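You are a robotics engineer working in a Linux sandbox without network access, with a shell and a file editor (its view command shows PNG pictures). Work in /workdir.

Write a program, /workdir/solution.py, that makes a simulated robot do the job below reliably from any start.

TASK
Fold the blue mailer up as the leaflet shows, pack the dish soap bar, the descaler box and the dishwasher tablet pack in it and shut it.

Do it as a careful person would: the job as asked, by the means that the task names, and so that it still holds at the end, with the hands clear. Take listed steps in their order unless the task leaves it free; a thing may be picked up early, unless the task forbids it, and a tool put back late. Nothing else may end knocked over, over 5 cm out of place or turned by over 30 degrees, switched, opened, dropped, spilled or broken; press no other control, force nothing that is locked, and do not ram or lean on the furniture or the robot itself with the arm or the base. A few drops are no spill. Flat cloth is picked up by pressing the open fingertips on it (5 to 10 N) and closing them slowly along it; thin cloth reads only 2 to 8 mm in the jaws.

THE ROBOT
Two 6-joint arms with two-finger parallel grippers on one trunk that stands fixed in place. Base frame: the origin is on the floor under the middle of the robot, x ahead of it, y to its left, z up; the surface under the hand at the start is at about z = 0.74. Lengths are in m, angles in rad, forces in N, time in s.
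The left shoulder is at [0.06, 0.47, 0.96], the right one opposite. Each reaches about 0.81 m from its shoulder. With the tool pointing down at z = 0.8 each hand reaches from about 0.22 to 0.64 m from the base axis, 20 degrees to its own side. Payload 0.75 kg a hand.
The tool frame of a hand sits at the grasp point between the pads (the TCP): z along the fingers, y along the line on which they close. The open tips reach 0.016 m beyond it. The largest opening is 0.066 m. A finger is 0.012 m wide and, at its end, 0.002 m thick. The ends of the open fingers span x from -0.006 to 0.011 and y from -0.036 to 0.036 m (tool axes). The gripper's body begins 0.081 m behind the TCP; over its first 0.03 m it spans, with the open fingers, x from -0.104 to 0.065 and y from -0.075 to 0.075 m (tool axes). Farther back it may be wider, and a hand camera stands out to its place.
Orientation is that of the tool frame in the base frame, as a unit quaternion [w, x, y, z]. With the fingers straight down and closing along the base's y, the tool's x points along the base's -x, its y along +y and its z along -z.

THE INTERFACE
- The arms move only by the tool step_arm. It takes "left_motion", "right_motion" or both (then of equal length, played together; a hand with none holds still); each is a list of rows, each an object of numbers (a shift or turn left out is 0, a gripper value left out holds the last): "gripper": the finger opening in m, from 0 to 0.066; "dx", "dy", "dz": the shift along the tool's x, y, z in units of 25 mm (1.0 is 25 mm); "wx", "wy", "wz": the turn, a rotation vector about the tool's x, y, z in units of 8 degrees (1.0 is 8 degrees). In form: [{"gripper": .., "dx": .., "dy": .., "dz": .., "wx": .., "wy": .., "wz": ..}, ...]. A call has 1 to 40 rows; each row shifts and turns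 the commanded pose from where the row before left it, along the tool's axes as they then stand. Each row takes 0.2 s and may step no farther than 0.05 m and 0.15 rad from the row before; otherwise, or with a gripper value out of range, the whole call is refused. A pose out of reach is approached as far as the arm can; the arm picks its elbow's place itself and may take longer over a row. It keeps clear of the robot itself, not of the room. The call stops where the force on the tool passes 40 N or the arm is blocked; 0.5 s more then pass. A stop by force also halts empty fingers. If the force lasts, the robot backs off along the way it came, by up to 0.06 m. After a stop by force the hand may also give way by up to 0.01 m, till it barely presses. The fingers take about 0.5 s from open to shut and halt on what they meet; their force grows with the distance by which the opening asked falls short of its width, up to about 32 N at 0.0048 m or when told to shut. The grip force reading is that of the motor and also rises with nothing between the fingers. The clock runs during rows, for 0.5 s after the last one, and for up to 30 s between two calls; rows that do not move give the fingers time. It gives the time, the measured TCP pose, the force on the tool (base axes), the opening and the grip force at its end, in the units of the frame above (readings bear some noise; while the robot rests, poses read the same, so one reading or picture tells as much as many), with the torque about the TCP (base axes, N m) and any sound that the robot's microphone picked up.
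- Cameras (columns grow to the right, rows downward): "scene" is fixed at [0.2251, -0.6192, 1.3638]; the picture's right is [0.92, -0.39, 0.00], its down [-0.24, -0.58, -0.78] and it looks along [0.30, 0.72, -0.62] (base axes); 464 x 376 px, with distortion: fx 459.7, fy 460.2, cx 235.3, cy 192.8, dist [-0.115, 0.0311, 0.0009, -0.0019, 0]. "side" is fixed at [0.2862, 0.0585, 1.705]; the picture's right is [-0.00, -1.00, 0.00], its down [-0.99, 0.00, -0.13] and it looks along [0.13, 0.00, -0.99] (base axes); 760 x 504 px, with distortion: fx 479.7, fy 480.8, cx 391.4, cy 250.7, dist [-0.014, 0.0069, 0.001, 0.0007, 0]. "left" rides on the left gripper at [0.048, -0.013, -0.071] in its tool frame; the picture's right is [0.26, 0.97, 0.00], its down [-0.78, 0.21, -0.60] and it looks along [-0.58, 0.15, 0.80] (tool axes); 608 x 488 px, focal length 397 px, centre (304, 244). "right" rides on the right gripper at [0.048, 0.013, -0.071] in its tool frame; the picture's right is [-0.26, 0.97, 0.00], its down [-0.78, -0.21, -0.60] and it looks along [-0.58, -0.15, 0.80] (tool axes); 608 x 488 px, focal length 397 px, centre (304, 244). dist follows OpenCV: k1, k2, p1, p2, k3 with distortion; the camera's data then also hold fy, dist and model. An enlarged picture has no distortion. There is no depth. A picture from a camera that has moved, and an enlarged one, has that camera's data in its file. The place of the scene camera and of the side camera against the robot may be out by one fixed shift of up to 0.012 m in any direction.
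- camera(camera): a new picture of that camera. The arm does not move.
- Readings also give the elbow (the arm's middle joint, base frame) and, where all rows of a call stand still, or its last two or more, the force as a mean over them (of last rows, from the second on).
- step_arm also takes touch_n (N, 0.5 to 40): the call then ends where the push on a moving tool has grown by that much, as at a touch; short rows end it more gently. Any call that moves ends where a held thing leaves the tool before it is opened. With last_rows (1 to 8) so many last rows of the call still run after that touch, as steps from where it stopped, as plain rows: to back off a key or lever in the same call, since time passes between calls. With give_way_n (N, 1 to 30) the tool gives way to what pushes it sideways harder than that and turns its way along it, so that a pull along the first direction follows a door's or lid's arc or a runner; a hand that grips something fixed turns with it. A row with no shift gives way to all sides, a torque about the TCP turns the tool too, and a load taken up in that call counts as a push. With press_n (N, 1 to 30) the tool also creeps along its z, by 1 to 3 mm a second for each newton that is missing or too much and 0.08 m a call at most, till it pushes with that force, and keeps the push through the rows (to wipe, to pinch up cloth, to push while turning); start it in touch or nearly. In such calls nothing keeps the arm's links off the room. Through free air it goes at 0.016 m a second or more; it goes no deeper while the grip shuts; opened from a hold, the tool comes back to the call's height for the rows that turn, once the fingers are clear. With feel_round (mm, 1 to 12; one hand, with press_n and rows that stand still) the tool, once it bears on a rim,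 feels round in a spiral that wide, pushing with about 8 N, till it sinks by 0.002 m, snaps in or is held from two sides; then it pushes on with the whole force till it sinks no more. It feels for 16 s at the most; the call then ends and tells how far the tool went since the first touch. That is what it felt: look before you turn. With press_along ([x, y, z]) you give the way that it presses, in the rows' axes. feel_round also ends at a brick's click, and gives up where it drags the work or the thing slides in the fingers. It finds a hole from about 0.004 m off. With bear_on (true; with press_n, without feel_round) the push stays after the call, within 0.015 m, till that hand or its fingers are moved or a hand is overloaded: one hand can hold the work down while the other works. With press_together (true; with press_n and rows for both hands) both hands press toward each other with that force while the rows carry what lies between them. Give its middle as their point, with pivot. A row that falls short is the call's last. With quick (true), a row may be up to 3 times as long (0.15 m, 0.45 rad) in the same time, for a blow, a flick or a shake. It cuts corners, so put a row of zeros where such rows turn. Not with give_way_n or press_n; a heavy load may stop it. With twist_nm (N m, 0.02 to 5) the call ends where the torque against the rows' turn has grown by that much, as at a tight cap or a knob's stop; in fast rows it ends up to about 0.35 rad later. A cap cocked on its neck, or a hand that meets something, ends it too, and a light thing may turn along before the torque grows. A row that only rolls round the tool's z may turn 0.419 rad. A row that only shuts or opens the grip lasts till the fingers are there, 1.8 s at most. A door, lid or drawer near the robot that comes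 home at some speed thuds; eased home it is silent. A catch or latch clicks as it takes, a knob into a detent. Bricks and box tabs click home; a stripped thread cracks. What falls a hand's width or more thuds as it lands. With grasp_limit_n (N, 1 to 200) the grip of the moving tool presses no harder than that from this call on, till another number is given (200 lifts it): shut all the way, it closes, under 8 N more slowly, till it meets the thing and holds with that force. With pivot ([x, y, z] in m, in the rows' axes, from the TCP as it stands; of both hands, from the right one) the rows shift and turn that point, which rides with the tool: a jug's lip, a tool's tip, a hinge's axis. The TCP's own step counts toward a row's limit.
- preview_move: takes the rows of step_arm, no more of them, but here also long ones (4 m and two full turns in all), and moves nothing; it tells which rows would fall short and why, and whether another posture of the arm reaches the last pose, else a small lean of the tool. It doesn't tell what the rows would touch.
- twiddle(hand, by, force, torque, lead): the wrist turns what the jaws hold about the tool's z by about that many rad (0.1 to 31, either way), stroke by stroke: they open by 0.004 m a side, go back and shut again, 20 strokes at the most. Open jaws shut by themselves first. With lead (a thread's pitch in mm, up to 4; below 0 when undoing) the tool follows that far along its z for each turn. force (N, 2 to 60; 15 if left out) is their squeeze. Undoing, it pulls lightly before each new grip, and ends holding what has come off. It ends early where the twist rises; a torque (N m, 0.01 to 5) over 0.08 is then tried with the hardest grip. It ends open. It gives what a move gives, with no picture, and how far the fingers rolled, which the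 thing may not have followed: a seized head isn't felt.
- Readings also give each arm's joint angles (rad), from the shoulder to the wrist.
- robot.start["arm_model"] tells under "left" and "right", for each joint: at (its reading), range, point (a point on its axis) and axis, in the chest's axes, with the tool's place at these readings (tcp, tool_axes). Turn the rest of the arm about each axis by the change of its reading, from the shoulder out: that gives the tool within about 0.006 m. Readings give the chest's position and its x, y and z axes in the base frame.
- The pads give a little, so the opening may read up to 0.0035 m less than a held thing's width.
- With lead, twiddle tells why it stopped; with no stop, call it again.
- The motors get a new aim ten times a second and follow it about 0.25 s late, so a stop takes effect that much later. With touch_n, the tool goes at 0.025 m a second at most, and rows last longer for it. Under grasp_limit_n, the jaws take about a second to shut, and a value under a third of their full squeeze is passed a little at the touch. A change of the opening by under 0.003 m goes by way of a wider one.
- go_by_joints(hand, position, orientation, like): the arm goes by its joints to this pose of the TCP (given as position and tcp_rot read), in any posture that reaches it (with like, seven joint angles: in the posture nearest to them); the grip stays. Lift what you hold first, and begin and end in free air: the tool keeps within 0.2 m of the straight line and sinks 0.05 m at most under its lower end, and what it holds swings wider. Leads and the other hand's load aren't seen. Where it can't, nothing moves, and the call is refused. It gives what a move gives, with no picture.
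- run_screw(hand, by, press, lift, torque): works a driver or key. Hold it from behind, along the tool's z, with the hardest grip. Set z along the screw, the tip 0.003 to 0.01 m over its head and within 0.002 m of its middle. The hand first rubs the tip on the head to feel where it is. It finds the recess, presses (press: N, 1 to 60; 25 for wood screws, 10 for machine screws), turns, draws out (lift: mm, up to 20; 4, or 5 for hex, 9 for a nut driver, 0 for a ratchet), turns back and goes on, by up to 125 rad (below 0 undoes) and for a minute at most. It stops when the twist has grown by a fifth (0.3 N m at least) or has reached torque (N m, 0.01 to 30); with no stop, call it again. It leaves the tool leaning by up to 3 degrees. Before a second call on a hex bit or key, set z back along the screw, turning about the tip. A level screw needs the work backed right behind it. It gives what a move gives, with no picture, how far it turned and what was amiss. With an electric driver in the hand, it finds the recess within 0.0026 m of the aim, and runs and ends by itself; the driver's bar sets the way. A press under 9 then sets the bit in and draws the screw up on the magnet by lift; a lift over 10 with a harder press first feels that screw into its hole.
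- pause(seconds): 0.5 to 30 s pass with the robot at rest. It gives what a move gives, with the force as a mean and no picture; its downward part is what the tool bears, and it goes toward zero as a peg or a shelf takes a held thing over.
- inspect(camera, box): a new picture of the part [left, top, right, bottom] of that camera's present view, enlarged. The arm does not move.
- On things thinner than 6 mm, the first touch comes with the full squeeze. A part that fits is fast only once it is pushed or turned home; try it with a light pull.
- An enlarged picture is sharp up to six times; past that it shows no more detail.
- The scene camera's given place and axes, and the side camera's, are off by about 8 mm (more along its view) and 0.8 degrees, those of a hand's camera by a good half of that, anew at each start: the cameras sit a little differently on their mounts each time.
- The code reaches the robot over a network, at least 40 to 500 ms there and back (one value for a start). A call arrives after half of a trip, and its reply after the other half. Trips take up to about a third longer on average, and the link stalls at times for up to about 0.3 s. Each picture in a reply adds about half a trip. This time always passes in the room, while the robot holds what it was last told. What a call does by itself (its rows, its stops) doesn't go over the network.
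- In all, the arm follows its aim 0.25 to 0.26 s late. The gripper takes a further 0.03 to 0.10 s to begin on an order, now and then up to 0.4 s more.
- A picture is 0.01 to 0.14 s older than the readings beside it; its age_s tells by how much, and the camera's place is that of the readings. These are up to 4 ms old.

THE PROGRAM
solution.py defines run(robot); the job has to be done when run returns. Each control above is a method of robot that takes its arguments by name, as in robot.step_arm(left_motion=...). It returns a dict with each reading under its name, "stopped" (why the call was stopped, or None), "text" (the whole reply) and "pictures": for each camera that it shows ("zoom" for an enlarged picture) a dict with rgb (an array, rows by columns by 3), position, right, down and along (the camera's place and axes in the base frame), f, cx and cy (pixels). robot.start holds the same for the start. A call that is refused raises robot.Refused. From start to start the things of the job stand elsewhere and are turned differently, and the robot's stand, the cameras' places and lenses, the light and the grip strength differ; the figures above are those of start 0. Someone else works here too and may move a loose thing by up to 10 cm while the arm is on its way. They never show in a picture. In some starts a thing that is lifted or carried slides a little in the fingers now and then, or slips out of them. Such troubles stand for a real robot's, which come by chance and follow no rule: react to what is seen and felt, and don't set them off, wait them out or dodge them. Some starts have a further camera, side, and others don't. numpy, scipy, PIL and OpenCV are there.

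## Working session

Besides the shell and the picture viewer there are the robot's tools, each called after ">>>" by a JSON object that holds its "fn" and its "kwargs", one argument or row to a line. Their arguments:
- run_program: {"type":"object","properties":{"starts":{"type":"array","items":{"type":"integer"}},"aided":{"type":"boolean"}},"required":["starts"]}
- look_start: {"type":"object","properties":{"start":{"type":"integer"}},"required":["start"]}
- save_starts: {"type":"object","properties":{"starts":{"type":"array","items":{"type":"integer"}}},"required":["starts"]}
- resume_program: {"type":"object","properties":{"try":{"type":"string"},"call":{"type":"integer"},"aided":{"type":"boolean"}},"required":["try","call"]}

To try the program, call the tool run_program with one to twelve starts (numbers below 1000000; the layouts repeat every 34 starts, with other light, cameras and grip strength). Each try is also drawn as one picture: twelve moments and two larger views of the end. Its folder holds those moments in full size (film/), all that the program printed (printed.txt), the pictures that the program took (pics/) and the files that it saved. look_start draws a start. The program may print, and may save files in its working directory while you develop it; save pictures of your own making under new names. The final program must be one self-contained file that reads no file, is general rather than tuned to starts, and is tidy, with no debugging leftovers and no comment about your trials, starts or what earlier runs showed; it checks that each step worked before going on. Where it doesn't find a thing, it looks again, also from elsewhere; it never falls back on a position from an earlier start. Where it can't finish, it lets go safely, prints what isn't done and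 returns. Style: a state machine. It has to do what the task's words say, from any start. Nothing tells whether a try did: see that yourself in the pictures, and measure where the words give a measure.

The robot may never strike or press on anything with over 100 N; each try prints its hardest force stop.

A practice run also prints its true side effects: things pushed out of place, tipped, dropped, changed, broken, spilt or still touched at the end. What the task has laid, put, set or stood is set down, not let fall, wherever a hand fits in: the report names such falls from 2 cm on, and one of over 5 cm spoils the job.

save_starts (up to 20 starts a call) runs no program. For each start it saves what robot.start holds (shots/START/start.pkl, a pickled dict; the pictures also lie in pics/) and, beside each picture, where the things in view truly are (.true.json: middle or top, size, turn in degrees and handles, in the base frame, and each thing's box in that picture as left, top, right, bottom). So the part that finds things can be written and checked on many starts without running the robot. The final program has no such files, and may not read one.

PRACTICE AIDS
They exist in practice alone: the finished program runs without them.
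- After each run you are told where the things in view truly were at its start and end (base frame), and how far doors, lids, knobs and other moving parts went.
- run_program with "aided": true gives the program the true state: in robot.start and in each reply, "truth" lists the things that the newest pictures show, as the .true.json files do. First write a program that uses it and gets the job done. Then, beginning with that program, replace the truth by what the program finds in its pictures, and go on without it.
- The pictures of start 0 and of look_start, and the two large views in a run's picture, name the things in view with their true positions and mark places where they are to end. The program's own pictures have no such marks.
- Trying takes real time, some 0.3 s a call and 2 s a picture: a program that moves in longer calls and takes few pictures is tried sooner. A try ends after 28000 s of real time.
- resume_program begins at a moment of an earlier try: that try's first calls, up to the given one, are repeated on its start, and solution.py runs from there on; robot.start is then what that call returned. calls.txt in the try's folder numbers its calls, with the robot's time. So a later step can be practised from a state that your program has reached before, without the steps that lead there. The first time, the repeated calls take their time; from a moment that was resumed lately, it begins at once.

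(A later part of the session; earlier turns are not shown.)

```bash
cd /workdir; cat dev/final/55_items.py dev/final/60_room.py dev/final/70_body.py dev/final/75_poses.py
```

```text
# ---------------------------------------------------------------- the things to pack

class Item:
    """A thing to pack: its size and colour, its place in the mailer, and where it was last seen."""

    def __init__(self, name, size, colour, berth):
        self.name, self.size, self.colour, self.berth = name, np.array(size, float), colour, np.array(berth, float)
        self.frame, self.packed = None, False

    def corners(self):
        return grid([-0.5, 0.5], [-0.5, 0.5], [0, 1]).reshape(-1, 3) * self.size

    def points(self, frame=None):
        length, width, height = self.size
        return apply(self.frame if frame is None else frame,
                     block((-length / 2, length / 2), (-width / 2, width / 2), (0, height), 8))

    def lies_in(self, area):
        return area.query(self.points()[:, :2])[0].min() < 12

    def evidence(self, view):
        """+1 for a pixel of its colour, +0.2 for one that may be glare on it, -1 for a pixel of something else."""
        colours = {"yellow": (view.tint > 0.06) & (view.blueness < 0.25) & (view.light > 0.5),
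                   "red": (view.tint < -0.09) & (view.light > 0.25),
                   "white": (np.abs(view.blueness / view.neutral - 1.1) < 0.55) & (view.light > 0.5)}
        own, glare = colours.pop(self.colour), colours.pop("white", False) & (view.light > 1.05)
        other = np.any([(view.blueness < 0.5 * view.neutral) & (view.light > 0.25), view.blue, *colours.values()], axis=0)
        return np.float32(np.select([own, glare, other], [1, 0.2, -1]))

    def search(self, views, room, centre, span):
        """Find the top face in several pictures at once; gives its pose, or None."""
        def evidence(points):
            votes = np.array([view.seen_at(self.evidence(view), points) for view in views])
            weights = (votes != 0) + 1.5 * (votes > 0.9)
            return (weights * votes).sum(0) / np.maximum(weights.sum(0), 1) * room.on_table(points)

        shapes = turned([self.corners()[[0, 2, 6, 4], :2]], range(0, 180, 6))
        frame, inside, around = best_match(evidence, centre, span, self.size[2], shapes, 3, 21)
        self.scores = inside, around  # DEV
        return frame if inside > 0.3 and around > 0.3 else None

    def sight(self, view, near):
        """Fit the outline of the whole thing to one close picture; gives its pose, or None."""
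        image, height = self.evidence(view), self.size[2]
        x, y, yaw = place_of(near)
        for span, yaws, cell in ((24, range(-30, 31, 5), 2), (4, np.arange(-4, 4.1, 1), 0.5)):
            shapes = {}
            for angle in yaw + np.array(yaws):
                rays = apply(on_table(x, y, angle), self.corners()) - view.eye
                level = view.eye + rays * ((height - view.eye[2]) / rays[:, 2:])
                shapes[angle] = [cv2.convexHull(np.float32(level[:, :2] - [x, y]))[:, 0]]
            frame, inside, around = best_match(lambda points: view.seen_at(image, points), (x, y), (span, span), height,
                                               shapes, cell, 10)
            x, y, yaw = place_of(frame)
        self.scores = inside, around  # DEV
        return frame if inside > 0.45 and around > 0.55 else None


def things_to_pack():
    return [Item("descaler box", (68, 40, 17), "red", (2, 24, CARD)),
            Item("dishwasher tablet pack", (74, 42, 17), "white", (2, -23, CARD)),
            Item("dish soap bar", (72, 46, 18), "yellow", (2, 0, CARD + 17))]


# ---------------------------------------------------------------- the room

class Room:
    """The table's edges, and a map of what stands round the work place: the robot's stand, the rack, the leaflet."""

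    CELL = 5
    XS, YS, ZS = np.arange(100, 801, CELL), np.arange(-560, 561, CELL), np.arange(0, 301, CELL)
    CELLS = grid(XS, YS, [0])[:, :, 0]
    STAND_EDGE, STAND_HEIGHT, RACK_HEIGHT, LEAFLET_SLOPE = 180, 88, 112, 2

    def __init__(self):
        self.front, self.right, self.rack = self.XS[0], self.YS[0], self.YS[-1]
        self.set_heights(np.zeros(self.CELLS.shape[:2]))

    def find_edges(self, views, blank):
        """The table ends at a straight line beyond which all is greyer than the wood."""
        def step(points, outward):
            total = 0
            for view in views:
                beyond = points + 5 * outward
                greyer = view.seen_at(view.blueness, beyond) - view.seen_at(view.blueness, points - 5 * outward)
                floor = (view.seen_at(view.light, beyond) > 0.3) & (view.seen_at(view.blue, beyond) == 0)
                total += view.seen_at(view.wood, points - 5 * outward) * floor * np.clip(greyer - 0.04, 0, 0.15)
            return total

        x, y = blank[:2, 3]
        self.front = self.XS[(step(self.CELLS, -X).sum(1) * (self.XS < x - 40)).argmax()]
        self.right = self.YS[(step(self.CELLS, -Y).sum(0) * (self.YS < y - 150)).argmax()]

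    def on_table(self, points, margin=0):
        return (points[..., 0] > self.front + margin) & (points[..., 1] > self.right + margin)

    def find_obstacles(self, views, loose):
        """Whatever hides the wood and is not one of the loose things (given as points) is in the way."""
        wood = sum(view.seen_at(view.wood, self.CELLS) for view in views)
        other = sum(view.seen_at((1 - view.wood) * (view.light > 0.6), self.CELLS) for view in views)
        taken = cKDTree(loose[:, :2]).query(self.CELLS[..., :2])[0] < 14
        blocked = self.on_table(self.CELLS, 10) & ~taken & (wood < np.maximum(other, 0.5))
        blocked &= ndimage.binary_opening(blocked, np.ones((5, 5)), border_value=1)
        beside = blocked & (np.abs(self.CELLS[..., 0] - 420) < 100) & (self.CELLS[..., 1] > 180)
        self.rack = self.CELLS[beside, 1].min(initial=self.YS[-1])
        heights = self.LEAFLET_SLOPE * self.CELL * np.cumsum(blocked, axis=0) * blocked
        self.set_heights(np.where(self.YS > self.rack - 15, self.RACK_HEIGHT * blocked, heights))

    def set_heights(self, heights):
        self.heights = heights
        solid = self.ZS < np.where(self.XS[:, None] <= self.STAND_EDGE, self.STAND_HEIGHT, heights)[..., None]
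        self.distance = np.int16(self.CELL * (ndimage.distance_transform_edt(~solid) - ndimage.distance_transform_edt(solid)))

    def clearance(self, points):
        cells = np.rint((points - [self.XS[0], self.YS[0], 0]) / self.CELL).astype(int)
        cells = np.clip(cells, 0, np.array(self.distance.shape) - 1)
        return self.distance[tuple(cells.T)].min() - self.CELL / 2


# ---------------------------------------------------------------- moving and looking

class Body:
    """Both arms and the cameras."""

    def __init__(self, robot):
        self.robot = robot
        self.arms = {side: Arm(robot.start, side) for side in SIDES}
        self.fixed = {name: View(picture, name) for name, picture in robot.start["pictures"].items()
                      if name not in SIDES.values()}
        self.fixed_poses = {name: view.pose for name, view in self.fixed.items()}
        self.clicked = False

    def call(self, control, **arguments):
        try:
            return self.take(getattr(self.robot, control)(**arguments))
        except self.robot.Refused as refusal:
            for arm in self.arms.values():
                arm.forget_orders()
            raise Trouble(f"{control} was refused: {refusal}") from None

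    def take(self, reply):
        for arm in self.arms.values():
            arm.read(reply)
        self.clicked |= "click" in str(reply.get("heard"))
        return reply

    def pause(self, seconds):
        self.call("pause", seconds=seconds)

    def play(self, paths, grips=None, loads=None, gradual=False, pace=30, swing=0.11, resumed=False, **options):
        """Run joint paths ({side: path}) together, changing grips (at once or gradually) and loads on the way."""
        paths = {side: self.arms[side].subdivided(path, pace, swing) for side, path in paths.items()}
        loads = {side: np.array((loads or {}).get(side, arm.load), float) for side, arm in self.arms.items()}
        count = max(max(len(path), int(np.linalg.norm(loads[side] - self.arms[side].load) / 5) + 1)
                    for side, path in paths.items())
        motions = {}
        for side, path in paths.items():
            arm = self.arms[side]
            rows = motions[arm.name + "_motion"] = arm.rows(path + [path[-1]] * (count - len(path)), loads[side])
            if side in (grips or {}):
                end = grips[side]
                for row, opening in zip(rows, np.linspace(arm.grip, end, len(path) + 1)[1:] if gradual else [end]):
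                    if opening == end or min(abs(opening - arm.grip), abs(opening - end)) > 3.2:
                        arm.grip, row["gripper"] = opening, float(opening) / 1000
        for first in range(0, count, 40):
            reply = self.call("step_arm", **{name: rows[first:first + 40] for name, rows in motions.items()}, **options)
            for arm in self.arms.values():
                arm.anchored &= f"{arm.name} hand out of reach" not in reply["text"]
            if reply["stopped"]:
                rest = {}
                for side, arm in self.arms.items():
                    path = paths.get(side, [arm.goal])
                    rest[side] = path[int(np.argmin([np.linalg.norm(q - arm.joints) for q in path])):]
                    arm.forget_orders()
                if resumed or "held thing" not in reply["stopped"]:
                    raise Trouble(reply["stopped"].split(" (the readings")[0])
                return self.play(rest, grips, loads, gradual, pace, swing, True, **options)

    def move(self, targets, pace=20, **how):
        """Move tools ({side: poses}) in straight lines through the poses."""
        paths = {}
        for side, poses in targets.items():
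            arm = self.arms[side]
            paths[side] = arm.trace([T for A, B in zip([arm.aim] + poses, poses) for T in line(A, B, pace)])
        self.play(paths, **how)

    def settle(self, side, times=1):
        """Bring a free hand nearer to its aim."""
        arm = self.arms[side]
        for _ in range(times):
            if np.linalg.norm(difference(arm.pose, arm.aim)[:3]) > 1:
                error = arm.goal - arm.joints
                arm.learn()
                arm.drift = np.where(np.abs(error) > 0.001, np.sign(error), 0)
                self.play({side: [arm.goal]})

    def true_up(self, side, may_anchor):
        """After a free move, take up the error that is left: as the arm's own, or as one of its order."""
        arm = self.arms[side]
        arm.anchored &= is_near(arm.pose, arm.aim, 9, 2.5)
        if arm.anchored:
            arm.learn()
        elif may_anchor:
            self.anchor(side)
            arm.learn()
        else:
            arm.order = arm.order + arm.joints - arm.goal
            self.play({side: [arm.goal]})

    def anchor(self, side):
        """Give a free arm its aim afresh, so that the rows that follow start from a known order."""
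        arm = self.arms[side]
        T = arm.chain(arm.order)[0]
        x, y, z, w = Rotation.from_matrix(T[:3, :3]).as_quat().tolist()
        self.call("go_by_joints", hand=arm.name, position=(T[:3, 3] / 1000 + TABLE_TOP).tolist(),
                  orientation=[w, x, y, z], like=np.insert(arm.order, 2, 0).tolist())
        arm.anchored = True

    def hand_view(self, side):
        arm = self.arms[side]
        view = View(self.robot.camera(camera=arm.name)["pictures"][arm.name], arm.name, arm.joints)
        view.pose = arm.pose @ arm.camera
        return view

    def fixed_view(self, name, around=None, radius=0):
        """A picture of a fixed camera: all of it, or enlarged round a point."""
        if around is None:
            view = View(self.robot.camera(camera=name)["pictures"][name], name)
        else:
            whole = self.fixed[name]
            middle, depth = whole.project(np.asarray(around, float))
            half = np.minimum(whole.size / whole.size[1] * radius * whole.focal / depth, whole.size / 2)
            middle = np.clip(middle, half, whole.size - half)
            box = np.int32(np.r_[middle - half, middle + half]).tolist()
            view = View(self.robot.inspect(camera=name, box=box)["pictures"]["zoom"], name)
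        view.pose = self.fixed_poses[name]
        return view


# ---------------------------------------------------------------- poses of a hand, in the mailer's frame

PACKING_LEAN = 15
OVER_ITEM = shift(x=30, z=-95)


def fingertips(point, direction, across, offset=0):
    """The tool pose that puts the shut fingertips, or the tip of one open finger at an offset, at a point."""
    axes = axes_from(direction, np.asarray(across, float))
    return pose(axes, point - axes @ (FINGERTIP + offset * Y))


def from_side(side, point, dip, housing=BACK, veer=0, roll=0, offset=0):
    """A hand that points inward and down; a positive offset names its lower finger, a negative one the upper."""
    direction = [sin(veer) * cos(dip), -side * cos(veer) * cos(dip), -sin(dip)]
    axes = axes_from(direction, -housing * np.array([cos(veer), side * sin(veer), 0]))
    return fingertips(point, direction, axes @ [cos(roll), side * sin(roll), 0], side * housing * offset)


def pressing(side, x, out, z, lean):
    """An open hand that leans outward, with both fingertips on a level face."""
    return fingertips([x, side * out, z + 5 * sin(lean)], [0, -side * sin(lean), -cos(lean)], side * Y)


def behind_wall(end, angle, radius, gap, y):
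    """A point outside an end wall that stands at an angle."""
    return np.array([end * (HALF_DEPTH + radius * cos(angle) + gap * sin(angle)), y,
                     CARD / 2 + radius * sin(angle) - gap * cos(angle)])


def prying(end, out, z, x=72):
    """The open right hand, with its lower fingertip beside the ear of an end wall."""
    return from_side(RIGHT, [end * x, -out, z], 33, offset=OPEN / 2)


def on_end_wall(end):
    return pressing(LEFT, end * 74, 25, CARD, 8)


def under_wall(end, angle, out):
    return prying(end, out, 0.5 + 50 * sin(angle), HALF_DEPTH + 50 * cos(angle) + 4 * sin(angle))


def behind_lid(angle, radius=155, out=52, dip=None, veer=0):
    """The shut right hand behind the back wall and the lid, which stand at an angle."""
    point = behind_wall(BACK, angle, radius, np.interp(angle, [20, 90, 150], [14, 9, 5]), -out)
    return from_side(RIGHT, point, dip or np.interp(angle, [15, 50, 100, 150], [41, 18, 18, 28]), veer=veer)


def against_wall(end, angle):
    """The shut right hand on the outside of an end wall."""
    if end == BACK:
        return behind_lid(angle, 53, -45, np.interp(angle, [134, 155], [50, 66]), -20)
    lean = np.interp(angle, [50, 150], [2, 24])
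    return fingertips(behind_wall(FRONT, angle, 54, 2 + 4 * sin(angle), 22), [sin(lean), 0, -cos(lean)], X)


def on_front_wall(side, angle):
    """A pinch on the front wall from above and from the side."""
    up = np.array([-cos(angle), 0, sin(angle)])
    radius, out = (32, 42) if side == LEFT else (45, 33)
    return fingertips(behind_wall(FRONT, angle, radius, 0, side * out), -cos(42) * up - side * sin(42) * Y, side * Y)


def behind_ear(side, end, angle):
    """A shut hand just outside an ear that is folded by an angle."""
    wall = 85 if end == BACK else 87
    inward = np.array([-end * sin(wall), 0, cos(wall)])
    root = behind_wall(end, wall, np.interp(angle, [0, 90], [11, 28]) if end == BACK else 24, 0, side * EAR_CREASE)
    point = root + (32 * cos(angle) + 4 * sin(angle)) * side * Y + (32 * sin(angle) - 4 * cos(angle)) * inward
    dip, veer, roll = (31, -12, 20) if end == BACK else (35, 8, 0)
    return from_side(side, point, np.interp(angle, [0, 90], [38, dip]), BACK, np.interp(angle, [-30, 70], [veer, 10]), roll)


def way_to_ear(side, end):
    return [shift(x * end, out * side, z) @ behind_ear(side, end, -45) for x, out, z in ((26, 55, 30), (26, 20, 0), (24, 0, 0), (0, 0, 0))]


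def on_flap(outer, top, inner, radius):
    """How far out and up a point on the outside of the inner wall lies, with the side flap's creases at these angles."""
    angle = outer + top + inner
    return np.array([HALF_WIDTH + WALL * cos(outer) + WALL_TOP * cos(outer + top) + radius * cos(angle) + 2 * sin(angle),
                     CARD / 2 + WALL * sin(outer) + WALL_TOP * sin(outer + top) + radius * sin(angle) - 2 * cos(angle)])


def at_flap(side, place, dip, offset, x=-6):
    """A hand that works on a side flap, with a fingertip at place (out, up); it leans away from the lid."""
    point = np.array([x, side * place[0], place[1]])
    T = from_side(side, point, dip, FRONT, offset=offset)
    return turn(T[:3, 1], 13, point) @ T


def tilted(side, share):
    """The mailer tipped over its far edge, so that a side flap leaves the table."""
    return turn(X, side * share * (12 if side == RIGHT else 20), [0, 217 if side == RIGHT else -84.7, 0])


def under_flap(side, angle, tilt=0, out=0, up=0, radius=None):
    """An open hand with its lower finger under a side flap."""
    u, z = on_flap(angle, 0, 0, (radius or np.interp(angle, [15, 55], [98, 114])) - WALL - WALL_TOP)
    _, y, z = apply(tilted(side, tilt), [0, side * (u + out), z + up])
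    return at_flap(side, (side * y, z), 33, OPEN / 2)


def rolling_in(side):
    """The inner finger's way on a raised side flap, till the outer wall stands and the inner one hangs inside."""
    return [at_flap(side, on_flap(*creases), dip, -OPEN / 2) for *creases, dip in (
        (36, 24, 2, 44, 68), (50, 28, 8, 45, 68), (65, 32, 11, 44, 68), (80, 35, 13, 44, 68), (93, 36, 13, 44, 68),
        (93, 50, 14, 44, 69), (92, 64, 14, 44, 71), (92, 78, 14, 44, 74), (91, 92, 14, 46, 78), (90, 95, 18, 49, 81),
        (90, 95, 25, 53, 84))]


def across_side_wall(side, z, out=75, opening=10):
    return at_flap(side, (out, z), 90, -opening / 2)


def beside_lid(x, out):
    return from_side(RIGHT, [x, -out, 160], 25, FRONT, roll=15, offset=OPEN / 2)


def across_item(lean=PACKING_LEAN):
    """A grasp across a thing from above, in the thing's frame. Only with the packing lean does the hand fit into the box."""
    return fingertips([0, 0, 5], [sin(lean), 0, -cos(lean)], X)


def on_tuck(side, tuck=0, back=89):
    """A pinch on the tuck flap from the side, with the lid upright."""
    grip = fingertips([TUCK_CREASE + 28, side * 36, 0], [-cos(76), -side * sin(76), 0], [sin(76), -side * cos(76), 0])
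    return panel_poses({"back": back, "tuck": tuck})["tuck"] @ grip


def behind_wing(side, angle):
    """A shut hand just outside a wing of the upright lid."""
    touch = np.clip(angle / 15, 0, 1)
    point = [46.6 - 38 * sin(angle) + (6 - 9 * touch) * cos(angle),
             side * (WING_CREASE + 38 * cos(angle) + (3 - 4 * touch) * sin(angle)), 114]
    return from_side(side, point, 15, FRONT, np.interp(angle, [0, 120], [-10, 16]), 10)


def way_to_wing(side):
    return shift(20, 45 * side, 10) @ behind_wing(side, -20)


def astride(x, z, opening, pitch=0, y=-8, lean=16):
    """The right hand from above, open along x, with its rear fingertip at x and z."""
    direction = turn(Y, -pitch)[:3, :3] @ [0, sin(lean), -cos(lean)]
    middle = np.array([x, y, z]) - opening / 2 * np.array([cos(pitch), 0, sin(pitch)]) - 5 * sin(lean) * direction
    return fingertips(middle, direction, -Y)


def astride_tuck(slope, tuck, radius, pitch, back=85, opening=43):
    """The front fingertip on the tuck flap and the rear one on the lid, which has come down by slope from upright."""
    T = panel_poses({"back": back, "lid": slope + 90 - back, "tuck": tuck})["tuck"]
    x, _, z = apply(T, [TUCK_CREASE + radius, 0, -CARD / 2])
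    return astride(x + opening * cos(pitch), z + opening * sin(pitch), opening, pitch)


def on_lid(lid, back, opening=OPEN, pitch=0, radius=58):
    x, _, z = apply(panel_poses({"back": back, "lid": lid})["lid"], [HALF_DEPTH + WALL + radius, 0, -CARD / 2])
    return astride(x, z, opening, pitch)


ON_BASE = pressing(LEFT, 6, 5, CARD, 28)
ON_LEFT_FLAP = pressing(LEFT, 0, 138, CARD, 38)
ON_RIM = shift(y=-5 * cos(58)) @ pressing(LEFT, -13, 80, 66, 58)


def stage_poses():
    """For each stage of the work, the poses (side, pose, opening) at which the hands need the most room."""
    stages = {}
    for end in (FRONT, BACK):
        stages["lift " + ENDS[end]] = [(LEFT, ON_BASE, OPEN), (LEFT, on_end_wall(end), 30)] + [(RIGHT, T, OPEN) for T in (
            prying(end, 133, 5), prying(end, 105, 3), under_wall(end, 2, 75), under_wall(end, 80, 74), under_wall(end, 17, 150))]
    stages["stand back"] = [(LEFT, ON_LEFT_FLAP, OPEN)] + [(RIGHT, T, 0) for T in (
        behind_lid(16, out=160), behind_lid(16), behind_lid(35), behind_lid(55), behind_lid(130), behind_lid(40, 85, 160, 42),
        against_wall(BACK, 134), against_wall(BACK, 157))]
    stages["stand front"] = [(LEFT, ON_LEFT_FLAP, OPEN)] + [(RIGHT, against_wall(FRONT, angle), 0) for angle in (25, 155)]
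    closing = [(RIGHT, on_front_wall(RIGHT, 87), 0), (LEFT, on_tuck(LEFT, 82), 0), (LEFT, ON_RIM, 40),
               (RIGHT, astride(58, 159, OPEN), OPEN), (RIGHT, astride_tuck(69, 104, 32, 33), 43)]
    for side in (RIGHT, LEFT):
        ears = [T for end in ENDS for T in way_to_ear(side, end) + [behind_ear(side, end, a) for a in (-15, 15, 45, 90, 142)]]
        flap = [under_flap(side, 0, 1, 75, 25), under_flap(side, 0, 1, 58, -32), at_flap(side, (200, 130), 33, OPEN / 2),
                at_flap(side, (192, 98), 68, -OPEN / 2), *rolling_in(side)[:6], across_side_wall(side, 12)]
        stages[SIDES[side]] = ([(-side, tilted(side, share) @ on_front_wall(-side, 87), 0) for share in (0, 1)]
                               + [(side, T, 0) for T in ears] + [(side, T, OPEN) for T in flap])
        closing += [(side, on_tuck(side) @ shift(z=-back), 50) for back in (0, 100)]
        closing += [(side, T, 0) for T in (way_to_wing(side), behind_wing(side, 30), behind_wing(side, 170))]
        closing += [(side, shift(z=z) @ across_item(), 50) for z in (3, 95)]
    stages["right"] += [(RIGHT, beside_lid(x, out), OPEN) for x, out in ((105, 135), (24, 52))]
    stages["right"] += [(LEFT, ON_LEFT_FLAP, OPEN)]
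    stages["left"] += [(LEFT, on_front_wall(LEFT, 87), 0)]
    return stages | {"closing": closing}


STAGES = stage_poses()
FLAT_STAGES = list(STAGES)[:4]


def stage_points(stage):
    """Points on the hands and on the card, throughout a stage."""
    card = CARD_POINTS if stage in FLAT_STAGES[:3] else CARD_POINTS[np.abs(CARD_POINTS[:, 0]) < 50]
    points = np.vstack([apply(T, hand_points(side, grip)) for side, T, grip in STAGES[stage]] + [card])
    return points[np.unique(points // 14, axis=0, return_index=True)[1]]


def viewpoint(arm, direction, housing, target, distance):
    """A pose whose camera sees target from a distance, clear of the fingers; directions are (ahead, inward, up)."""
    mirror = np.array([1, -arm.side, 1])
    axes = axes_from(mirror * direction, -mirror * housing)
    eye = target - distance * axes @ arm.camera[:3, :3] @ unit([0, -0.15, 1])
    return pose(axes, eye - axes @ arm.camera[:3, 3])
```

```bash
cd /workdir; cat dev/final/80_worker.py; sed -n 1,300p dev/final/90_job.py
```

```text
# ---------------------------------------------------------------- working on the mailer

class Worker:
    """Moves the hands round the mailer without touching anything, holds it, and keeps track of it."""

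    CLEARANCE = 18
    SURVEY = [((0, 0.3, -1), (1, 0.7, 0), (440, 10), 380), ((0, 0.25, -1), (1, 0, 0), (560, 100), 380),
              ((0, 0, -1), (1, 0, 0), (510, 280), 380), ((0, 0.35, -1), (0, -1, 0), (350, 290), 330),
              ((-0.4, 0, -1), (1, 0, 0), (340, 280), 330), ((0, 0.6, -1), (0.3, 1, 0), (350, 40), 380)]
    LOOKS = [[((-0.3, 1, -0.55), (1, 0, 0), (25, 40, 50), 260), ((-0.3, 1, -1), (1, 0, 0), (25, 40, 50), 280)],
             [((0, 0.45, -1), (1, 0.3, 0), (0, 60, 20), 270), ((0, 0.7, -1), (1, 0, 0), (0, 60, 20), 300)]]

    def __init__(self, robot):
        self.body = Body(robot)
        self.arms = self.body.arms
        self.room, self.mailer, self.items = Room(), None, things_to_pack()
        self.holds = {LEFT: None, RIGHT: None}
        self.doubts = {}

    def surroundings(self, side, without=None):
        points = [self.arms[-side].shape(self.arms[-side].joints)]
        points += [item.points() for item in self.items if item.frame is not None and item is not without]
        return cKDTree(np.vstack(points + ([self.mailer.points()] if self.mailer else [])))

    def clearance(self, side, q, grip, surroundings):
        points = self.arms[side].shape(q, grip)
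        nearest = surroundings.query(points, distance_upper_bound=60)[0].min()
        return min(self.room.clearance(points), points[:, 2].min() + 3, nearest)

    def is_free(self, side, T, grip, margin, without=None):
        q = self.arms[side].posture(T)
        return q is not None and q[4] > 0.25 and self.clearance(side, q, grip, self.surroundings(side, without)) > margin

    def rest_pose(self, side):
        return pose(axes_from(np.array([0, -0.2 * side, -1]), -X), [370, side * 330, 270])

    def route(self, side, target, grip):
        """The shortest joint path to target that keeps clear of everything."""
        arm, around = self.arms[side], self.surroundings(side)

        def near(T):
            poses = shift(z=60) @ T, T @ shift(z=-70), shift(y=80 * side, z=30) @ T, shift(z=130) @ T
            return [[]] + [[q] for q in map(arm.posture, poses) if q is not None]

        ends = [arm.goal, arm.posture(target)]
        if ends[1] is None:
            raise Trouble(f"the {arm.name} arm cannot reach {np.round(target[:3, 3])}")
        slack = [(arm.pose_at(q)[:3, 3], min(self.clearance(side, q, g, around) for g in grips))
                 for q, grips in zip(ends, ([arm.grip, grip], [grip]))]
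        legs = {}

        def margin(a, b):
            key = a.tobytes(), b.tobytes()
            if key not in legs:
                margins = []
                for q in np.linspace(a, b, int(np.abs((b - a) * [5, 5, 4, 2, 2, 1]).max() / 0.2) + 3)[1:]:
                    place = arm.pose_at(q)[:3, 3]
                    wanted = min([self.CLEARANCE] + [room - 3 + 0.2 * np.linalg.norm(place - at) for at, room in slack])
                    margins.append(self.clearance(side, q, grip, around) - wanted)
                legs[key] = min(margins)
            return legs[key]

        routes = [[ends[0], *away, *middle, *toward, ends[1]] for away, middle, toward
                  in itertools.product(near(arm.aim), ([], [arm.posture(self.rest_pose(side))]), near(target))]
        routes.sort(key=lambda path: np.abs(np.diff(path, axis=0) * [3, 3, 3, 1, 1, 1]).max(1).sum() + 0.1 * len(path))
        for tolerance in (0, 5, 10):
            for path in routes:
                if all(margin(a, b) >= -tolerance for a, b in zip(path, path[1:])):
                    return path[1:]
        raise Trouble(f"the {arm.name} hand has no free way to {np.round(target[:3, 3])}")

    def travel(self, side, target, grip):
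        arm = self.arms[side]
        self.body.play({side: self.route(side, target, grip)}, {side: grip})
        self.body.true_up(side, may_anchor=not self.holds[-side])

    def reach(self, side, T, grip):
        self.travel(side, self.mailer.frame @ T, grip)

    def go(self, side, poses, grip=None, load=None, **how):
        """Move a hand in straight lines through poses in the mailer's frame."""
        frame = self.mailer.frame
        self.body.move({side: [frame @ T for T in poses]}, grips={} if grip is None else {side: grip},
                       loads={} if load is None else {side: frame[:3, :3] @ load}, **how)

    def aim(self, side):
        return inverse(self.mailer.frame) @ self.arms[side].aim

    def press(self, side, name, T, force, grip=OPEN):
        """Hold the mailer down with the fingertips."""
        self.release(side)
        self.reach(side, shift(z=35) @ T, grip)
        self.go(side, [shift(z=7) @ T])
        self.body.settle(side)
        self.holds[side] = name
        self.go(side, [T], pace=3)
        self.go(side, [T], load=-force * Z)

    def pinch(self, side, name, T, approach, force):
        """Take hold of a panel and bear down on it."""
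        self.release(side)
        self.reach(side, approach @ T, 50)
        self.go(side, [T])
        self.body.settle(side)
        self.holds[side] = name
        self.go(side, [T, T], grip=0)
        if not 1 < self.arms[side].opening < 5:
            raise Trouble(f"the {SIDES[side]} hand did not get hold of the {name}")
        self.go(side, [T], load=-force * Z)

    def withdraw(self, side, grip):
        arm = self.arms[side]
        self.body.move({side: [arm.aim] * 2}, grips={side: grip}, loads={side: np.zeros(3)})
        self.holds[side] = None
        self.body.move({side: [shift(*35 * (Z - arm.aim[:3, 2])) @ arm.aim]})

    def release(self, side):
        if self.holds[side]:
            self.withdraw(side, 50 if self.holds[side] in ("front wall", "tuck flap") else self.arms[side].grip)

    def rest(self):
        """Let go, and take both hands out of the way."""
        for side in (RIGHT, LEFT):
            self.release(side)
            if not is_near(self.arms[side].aim, self.rest_pose(side), 20, 10):
                self.travel(side, self.rest_pose(side), OPEN)

    def survey_views(self, distance=1.0):
        """Pictures of the whole table from high up, by both hands and by the fixed cameras."""
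        views = []
        for direction, housing, (x, y), reach in self.SURVEY:
            for side, arm in self.arms.items():
                T = viewpoint(arm, direction, housing, np.array([x, side * y, 0]), reach * distance)
                if self.is_free(side, T, OPEN, self.CLEARANCE):
                    self.travel(side, T, OPEN)
                    views.append(self.body.hand_view(side))
        self.rest()
        return views + [self.body.fixed_view(name) for name in self.body.fixed]

    def look(self, side, choices):
        """A picture from the first of some viewpoints that the hand can take, in a list; else an empty list."""
        for direction, housing, (x, out, z), distance in choices:
            target = apply(self.mailer.frame, [x, side * out, z])
            T = viewpoint(self.arms[side], direction, housing, target, distance)
            if self.is_free(side, T, OPEN, self.CLEARANCE):
                self.travel(side, T, OPEN)
                return [self.body.hand_view(side)]
        return []

    def fixed_views(self, radius=190):
        return [self.body.fixed_view(name, apply(self.mailer.frame, [20, 0, 50]), radius) for name in self.body.fixed]

    def expect(self, angles, doubt=30):
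        """Note the angles that the next moves should leave, and how far from them the creases may be."""
        self.mailer = self.mailer.changed(**angles)
        self.doubts |= dict.fromkeys(angles, doubt)

    def measure(self, *lookers):
        """Look at the mailer, with these free hands too, and bring its pose and its angles up to date."""
        views = [view for side in lookers for choices in self.LOOKS for view in self.look(side, choices)]
        views += [self.body.hand_view(side) for side, arm in self.arms.items() if side not in lookers and arm.grip > 30]
        self.mailer = self.track(views + self.fixed_views())
        self.doubts = {}
        return self.mailer.angles

    def track(self, views):
        return self.mailer


# ---------------------------------------------------------------- the job

class Job(Worker):
    """A state machine. Each state does one step and tells whether it saw it done; if not, the step is tried again."""

    TRIES = 4
    CALIBRATION = [((0, 0.2, -1), (1, 0, 0), (70, 40, 0), 260), ((0, 0.2, -1), (1, 0, 0), (0, 130, 0), 190),
                   ((-0.3, 0.1, -1), (1, 1, 0), (90, 80, 0), 220), ((0, 0.35, -1), (0, 1, 0), (30, 40, 0), 280),
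                   ((0, 0, -1), (0, 1, 0), (100, 80, 0), 210), ((0.25, 0.15, -1), (-1, 0, 0), (20, 100, 0), 210),
                   ((0, 1, -2), (-1, 1, 0), (0, 90, 0), 270), ((0, 1, -1.2), (-1, 0, -0.3), (20, 70, 0), 270),
                   ((-0.3, 1, -0.7), (-1, 0, -1), (10, 80, 0), 270), ((0, 1, -0.4), (-1, 0, -1), (10, 70, 0), 280),
                   ((0, 1, -0.75), (0, 0, -1), (30, 110, 0), 260), ((0, 1, -0.5), (1, 0, -1), (60, 80, 0), 250),
                   ((0, 1, -0.65), (1, 0, 0), (10, 60, 0), 290), ((0, 1, -1), (1, 0, 0), (50, 40, 0), 260)]
    HOLDS = {"stand back": (LEFT, "left flap"), "stand front": (LEFT, "left flap"), "right": (LEFT, "front wall"),
             "left": (RIGHT, "front wall"), "closing": (RIGHT, "front wall")}
    STATES = {
        "survey the table": ("survey",),
        "lay the blank straight": ("place_blank",),
        "calibrate": ("calibrate",),
        "lift the front wall": ("lift_wall", FRONT),
        "lift the back wall": ("lift_wall", BACK),
        "stand the back wall up": ("stand_back_wall",),
        "stand the front wall up": ("stand_front_wall",),
        "fold the right ears in": ("fold_ears", RIGHT),
        "raise the right wall": ("raise_side", RIGHT),
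        "lock the right wall": ("lock_side", RIGHT),
        "fold the left ears in": ("fold_ears", LEFT),
        "raise the left wall": ("raise_side", LEFT),
        "lock the left wall": ("lock_side", LEFT),
        "set the box down": ("place_box",),
        "pack the descaler box": ("pack", 0),
        "pack the tablet pack": ("pack", 1),
        "pack the soap bar": ("pack", 2),
        "fold the left wing": ("fold_wing", LEFT),
        "fold the right wing": ("fold_wing", RIGHT),
        "shut the lid": ("shut",)}
    NEXT = dict(zip(STATES, [*STATES, "done"][1:]))

    def __init__(self, robot):
        super().__init__(robot)
        self.state, self.tries = "survey the table", 0
        self.places, self.pried = {}, set()

    def run(self):
        while self.state != "done":
            if self.step(self.state):
                self.state, self.tries = self.NEXT[self.state], 0
            else:
                self.tries += 1
                if self.tries == self.TRIES:
                    return self.give_up()

    def step(self, state):
        method, *arguments = self.STATES[state]
        try:
            return getattr(self, method)(*arguments)
        except Trouble as trouble:
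            print(f"{state}: {trouble}")
            self.recover()
            return False

    def recover(self):
        try:
            for side in SIDES:
                self.withdraw(side, OPEN)
            if self.mailer:
                self.measure(RIGHT)
        except Trouble as trouble:
            print(f"while letting go: {trouble}")

    def give_up(self):
        self.recover()
        states = list(self.STATES)
        print("Not done:", ", ".join(states[states.index(self.state):]))

    # ------------------------------------------------------------ getting ready

    def survey(self):
        views = self.survey_views(1 - 0.08 * self.tries)
        frame = find_blank(views)
        if frame is None:
            return False
        frame = self.calibrate_on(views, frame, 1)
        if frame is None:
            return False
        self.room.find_edges(views, frame)
        for item in self.items:
            item.frame = item.search(views, self.room, (470, 10), (260, 430))
        if any(item.frame is None for item in self.items):
            return False
        self.mailer = Mailer(frame)
        self.room.find_obstacles(views, np.vstack([self.mailer.points()] + [item.points() for item in self.items]))
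        self.choose_places()
        return True

    def choose_places(self):
        for stage, *neighbours in (["left"], ["closing", "left"], ["stand back", "left"], ["lift front", "stand back"],
                                   ["lift back", "lift front", "stand back"], ["stand front", "stand back", "left"],
                                   ["right", "stand front", "left"]):
            self.places[stage] = self.choose_place(stage, [self.places[name] for name in neighbours])

    def calibrate_on(self, views, frame, least):
        frame, agreeing = calibrate(self.arms, views, frame)
        self.body.fixed_poses |= {view.source: view.pose for view in views if view.joints is None and agreeing[view.source]}
        self.agreeing = agreeing  # DEV
        return frame if min(agreeing[name] for name in SIDES.values()) >= least else None

    def choose_place(self, stage, preferred):
        """A place for the mailer at which the hands have room for a stage; a preferred one, if that will do."""
        def within_reach(frame):
            for index, (side, T, _) in enumerate(poses):
                if not self.arms[side].is_easy(frame @ T):
                    poses.insert(0, poses.pop(index))
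                    return False
            return True

        poses, cloud = list(STAGES[stage]), stage_points(stage)
        places = grid(np.arange(265, 440, 10), np.arange(-170, 111, 10), np.arange(-30, 31, 10)).reshape(-1, 3)
        costs = np.linalg.norm((places - [365, 10, 0]) * [1, 1, 4], axis=1)
        frames = preferred + [on_table(*place) for place in places[np.argsort(costs)]]
        frames = [frame for frame in frames if self.room.on_table(apply(frame, [[-85, -125, 0], [-85, 125, 0]])).all()]
        lacking = [min(self.room.clearance(apply(frame, cloud)) - (10 if index < len(preferred) else 15), 0)
                   for index, frame in enumerate(frames)]
        for index in np.argsort(np.negative(lacking), kind="stable"):
            if lacking[index] > -25 and within_reach(frames[index]):
                return frames[index]
        raise Trouble(f"there is no room for the {stage} stage")

    def work_area(self, stages):
        """The part of the table that the mailer and the hands pass over in some stages."""
        card = apply(inverse(self.mailer.frame), self.mailer.points()[::3])
        frames, points = [self.mailer.frame] + [self.places[stage] for stage in stages], []
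        for stage, start, place in zip(stages, frames, frames[1:]):
            points += [apply(frame, card) for frame in line(start, place, 10, 0.04)]
            points += [apply(place @ T, hand_points(side, grip)) for side, T, grip in STAGES[stage]]
        points = np.vstack(points)
        return cKDTree(points[points[:, 2] < 28, :2])

    def make_room(self, stage):
        """Put aside the things that would be in the way of a stage; if possible, out of the way of all later ones too."""
        stages = list(STAGES)[list(STAGES).index(stage):]
        for item in self.items:
            if not item.packed and item.lies_in(self.work_area(stages if stage == "lift front" else [stage])):
                self.put_aside(item, *self.get_over(item), stages)

    def place_blank(self):
        self.bring_to("lift front")
        return self.is_placed("lift front")

    def is_placed(self, stage):
        frame, place = self.mailer.frame, self.places[stage]
        room, best = (self.room.clearance(apply(T, stage_points(stage))) for T in (frame, place))
        return (is_near(frame, place, 12, 4) and room > min(best, 10) - 8
                and all(self.arms[side].posture(frame @ T) is not None for side, T, _ in STAGES[stage]))

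    def drag(self, stage):
        """Press on the flat parts with the shut fingers of both hands, and draw the mailer to its place for a stage."""
        def way(side):
            spots = [(0, 130), (0, 190), (-25, 170), (25, 170), (0, 90), (-75, 100), (150, 100)]
            for (x, out), lean in itertools.product(spots[:7 if self.mailer.angles["front"] < 10 else 5], (20, 35)):
                poses = [shift(*apply(frame, [x, side * out, 0])) @ pressing(side, 0, 0, CARD, lean) for frame in frames]
                if all(is_clear(side, T, frame) for T, frame
                       in ((shift(z=35) @ poses[0], frames[0]), (poses[0], frames[0]), (poses[-1], frames[-1]))):
                    return poses

        def is_clear(side, T, frame):
            hand = apply(T, hand_points(side, 0))
            return (self.arms[side].is_easy(T) and self.room.clearance(hand) > 5
                    and raised.query(apply(inverse(frame), hand), distance_upper_bound=20)[0].min() > 12)

        card = self.mailer.changed(np.eye(4)).points()
        raised = cKDTree(card[card[:, 2] > 10])
        frames = [self.mailer.frame, *line(self.mailer.frame, self.places[stage], 15, 0.06)]
        ways = {side: poses for side in SIDES if (poses := way(side))}
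        if not ways:
            raise Trouble("neither hand can draw the mailer to its place")
        self.rest()
        for side, poses in ways.items():
            self.press(side, "card", inverse(frames[0]) @ poses[0], 14, 0)
        self.body.move({side: poses[:1] for side, poses in ways.items()},
                       loads={side: 4 * unit(poses[-1][:3, 3] - poses[0][:3, 3]) - 14 * Z for side, poses in ways.items()})
        self.body.move({side: poses[1:] for side, poses in ways.items()})
        self.mailer, self.doubts["pose"] = self.mailer.changed(frames[-1]), 15
        self.rest()
        self.measure(RIGHT)

    def carry(self, side, stage):
        """Take the mailer to its place for a stage, with the hand that pinches its front wall."""
        self.travel(-side, self.rest_pose(-side), OPEN)
        grip, load = self.aim(side), self.arms[side].load
        self.go(side, [shift(z=4) @ grip], load=0 * Z)
        self.body.move({side: [frame @ shift(z=4) @ grip for frame in line(self.mailer.frame, self.places[stage], 10, 0.04)]})
        self.mailer, self.doubts["pose"] = self.mailer.changed(self.places[stage]), 10
        self.go(side, [grip], load=load)
        self.measure(-side)

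    def bring_to(self, stage):
        """Clear the place for a stage and take the mailer there, as far as that can be done without a new pinch."""
        self.make_room(stage)
        if not self.is_placed(stage):
            for side in SIDES:
                if self.holds[side] == "front wall":
                    self.carry(side, stage)
            if stage in FLAT_STAGES:
                self.drag(stage)

    def hold(self, stage):
        """Have the mailer at its place for a stage, and held as that stage needs it."""
        side, name = self.HOLDS[stage]
        self.bring_to(stage)
        if self.holds[side] != name:
            self.release(side)
            self.release(-side)
            if name == "front wall":
                self.measure(side)
                self.pinch(side, name, on_front_wall(side, np.clip(self.mailer.angles["front"], 85, 90)), shift(-3, 32 * side, 60), 12)
            else:
                self.press(side, name, ON_LEFT_FLAP, 20)
            self.measure(-side)
            if name == "front wall":
                self.bring_to(stage)

    def calibrate(self):
        views = self.fixed_views(260)
        for side in SIDES:
            for choice in self.CALIBRATION:
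                views += self.look(side, [choice])
            self.travel(side, self.rest_pose(side), OPEN)
        frame = self.calibrate_on(views + self.fixed_views(260), self.mailer.frame, 6)
        if frame is not None:
            self.mailer = Mailer(frame)
        return frame is not None

    # ------------------------------------------------------------ the end walls

    def get_under_ear(self, end):
        """Lift the right ear of an end wall by its edge till it stays ajar, and slide a finger under it."""
        def tip():
            return -apply(inverse(self.mailer.frame) @ self.arms[RIGHT].pose, FINGERTIP - OPEN / 2 * Y)[1]

        finger, name = partial(prying, end), f"right {ENDS[end]} ear"
        self.press(LEFT, "end wall", on_end_wall(end), 20, 30)
        self.reach(RIGHT, finger(EAR_END + 16, 45), OPEN)
        self.go(RIGHT, [finger(EAR_END + 10, 8)])
        self.body.settle(RIGHT, 2)
        for _ in range(4):
            if name in self.pried:
                self.go(RIGHT, [finger(EAR_END + 7, 3), finger(EAR_END - 9, 2.6)], pace=4, load=1.5 * Y)
                if tip() < EAR_END - 3.5:
                    return
                self.go(RIGHT, [finger(EAR_END + 6, 3)], load=0 * Z)
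            self.go(RIGHT, [finger(EAR_END + 6, 4), finger(EAR_END + 4, 1.5)], pace=3)
            self.go(RIGHT, [finger(EAR_END, 1)], pace=1, load=4 * Y - 1 * Z)
            self.go(RIGHT, [finger(EAR_END, 1)] * 4, load=8.5 * Y - 3 * Z)
            self.pried.add(name)
            self.expect({name: 13})
            crease = tip() - 41
            self.go(RIGHT, [finger(crease + 41 * cos(a), 0.8 + 41 * sin(a)) for a in np.linspace(7.6, 38, 5)], load=[0, 4.5, -2.5])
            self.go(RIGHT, [finger(EAR_END + 5, 20), finger(EAR_END + 12, 10), finger(EAR_END + 10, 6)], load=0 * Z)
        raise Trouble(f"no finger got under the {name}")

    def lift_wall(self, end):
        """Slide a finger in under an end wall, by way of its right ear, and heave it up."""
        under = partial(under_wall, end)
        name, peak, rest = ENDS[end], *((62, 30) if end == BACK else (80, 48))
        self.bring_to("lift " + name)
        if self.mailer.angles[name] < 10:
            self.get_under_ear(end)
            self.press(LEFT, "base", ON_BASE, 20, 52)
        else:
            self.press(LEFT, "base", ON_BASE, 20, 52)
            self.reach(RIGHT, under(8, 150), OPEN)
            self.go(RIGHT, [under(5, 115)], pace=7)
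        self.expect({name: rest})
        self.go(RIGHT, [under(3.5, 101), under(3, 86)], pace=7, load=2 * Y)
        self.go(RIGHT, [under(2, 80), under(2, 76), under(2, 75)], load=5 * Y)
        self.go(RIGHT, [under(4, 75), under(6, 74)], load=3 * (Y + Z))
        self.go(RIGHT, [under(a, 74) for a in range(10, peak + 1, 10)], load=[-3 * end * sin(peak), 0, 3 * cos(peak)])
        self.body.pause(3)
        self.go(RIGHT, [under(a, 74) for a in np.arange(peak - 10, peak / 2 - 15, -10)], load=0 * Z)
        self.go(RIGHT, [under(peak / 2 - 14, 150)])
        return self.measure(RIGHT)[name] > 0.75 * rest

    def overbend(self, end, peak, force):
        """Press an end wall far past upright, so that it springs back to upright."""
        def push(angle):
            return np.array([-end * sin(angle + 10), 0, cos(angle + 10)])

        self.expect({ENDS[end]: 87} | {f"{side} {ENDS[end]} ear": -20 for side in SIDES.values()})
        self.go(RIGHT, [against_wall(end, 138)], load=4 * push(138))
        self.go(RIGHT, [against_wall(end, a) for a in np.linspace(141, peak, 6)], load=force * push(peak))
        self.body.pause(3)
        self.go(RIGHT, [against_wall(end, peak - 11)], load=0 * Z)

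    def stand_back_wall(self):
        self.hold("stand back")
        start = max(self.mailer.angles["back"] - 13, 14)
        self.reach(RIGHT, behind_lid(start + 10, out=165), 0)
        self.go(RIGHT, [behind_lid(start, out=160), behind_lid(start)])
        self.expect({"back": 122, "lid": 7})
```

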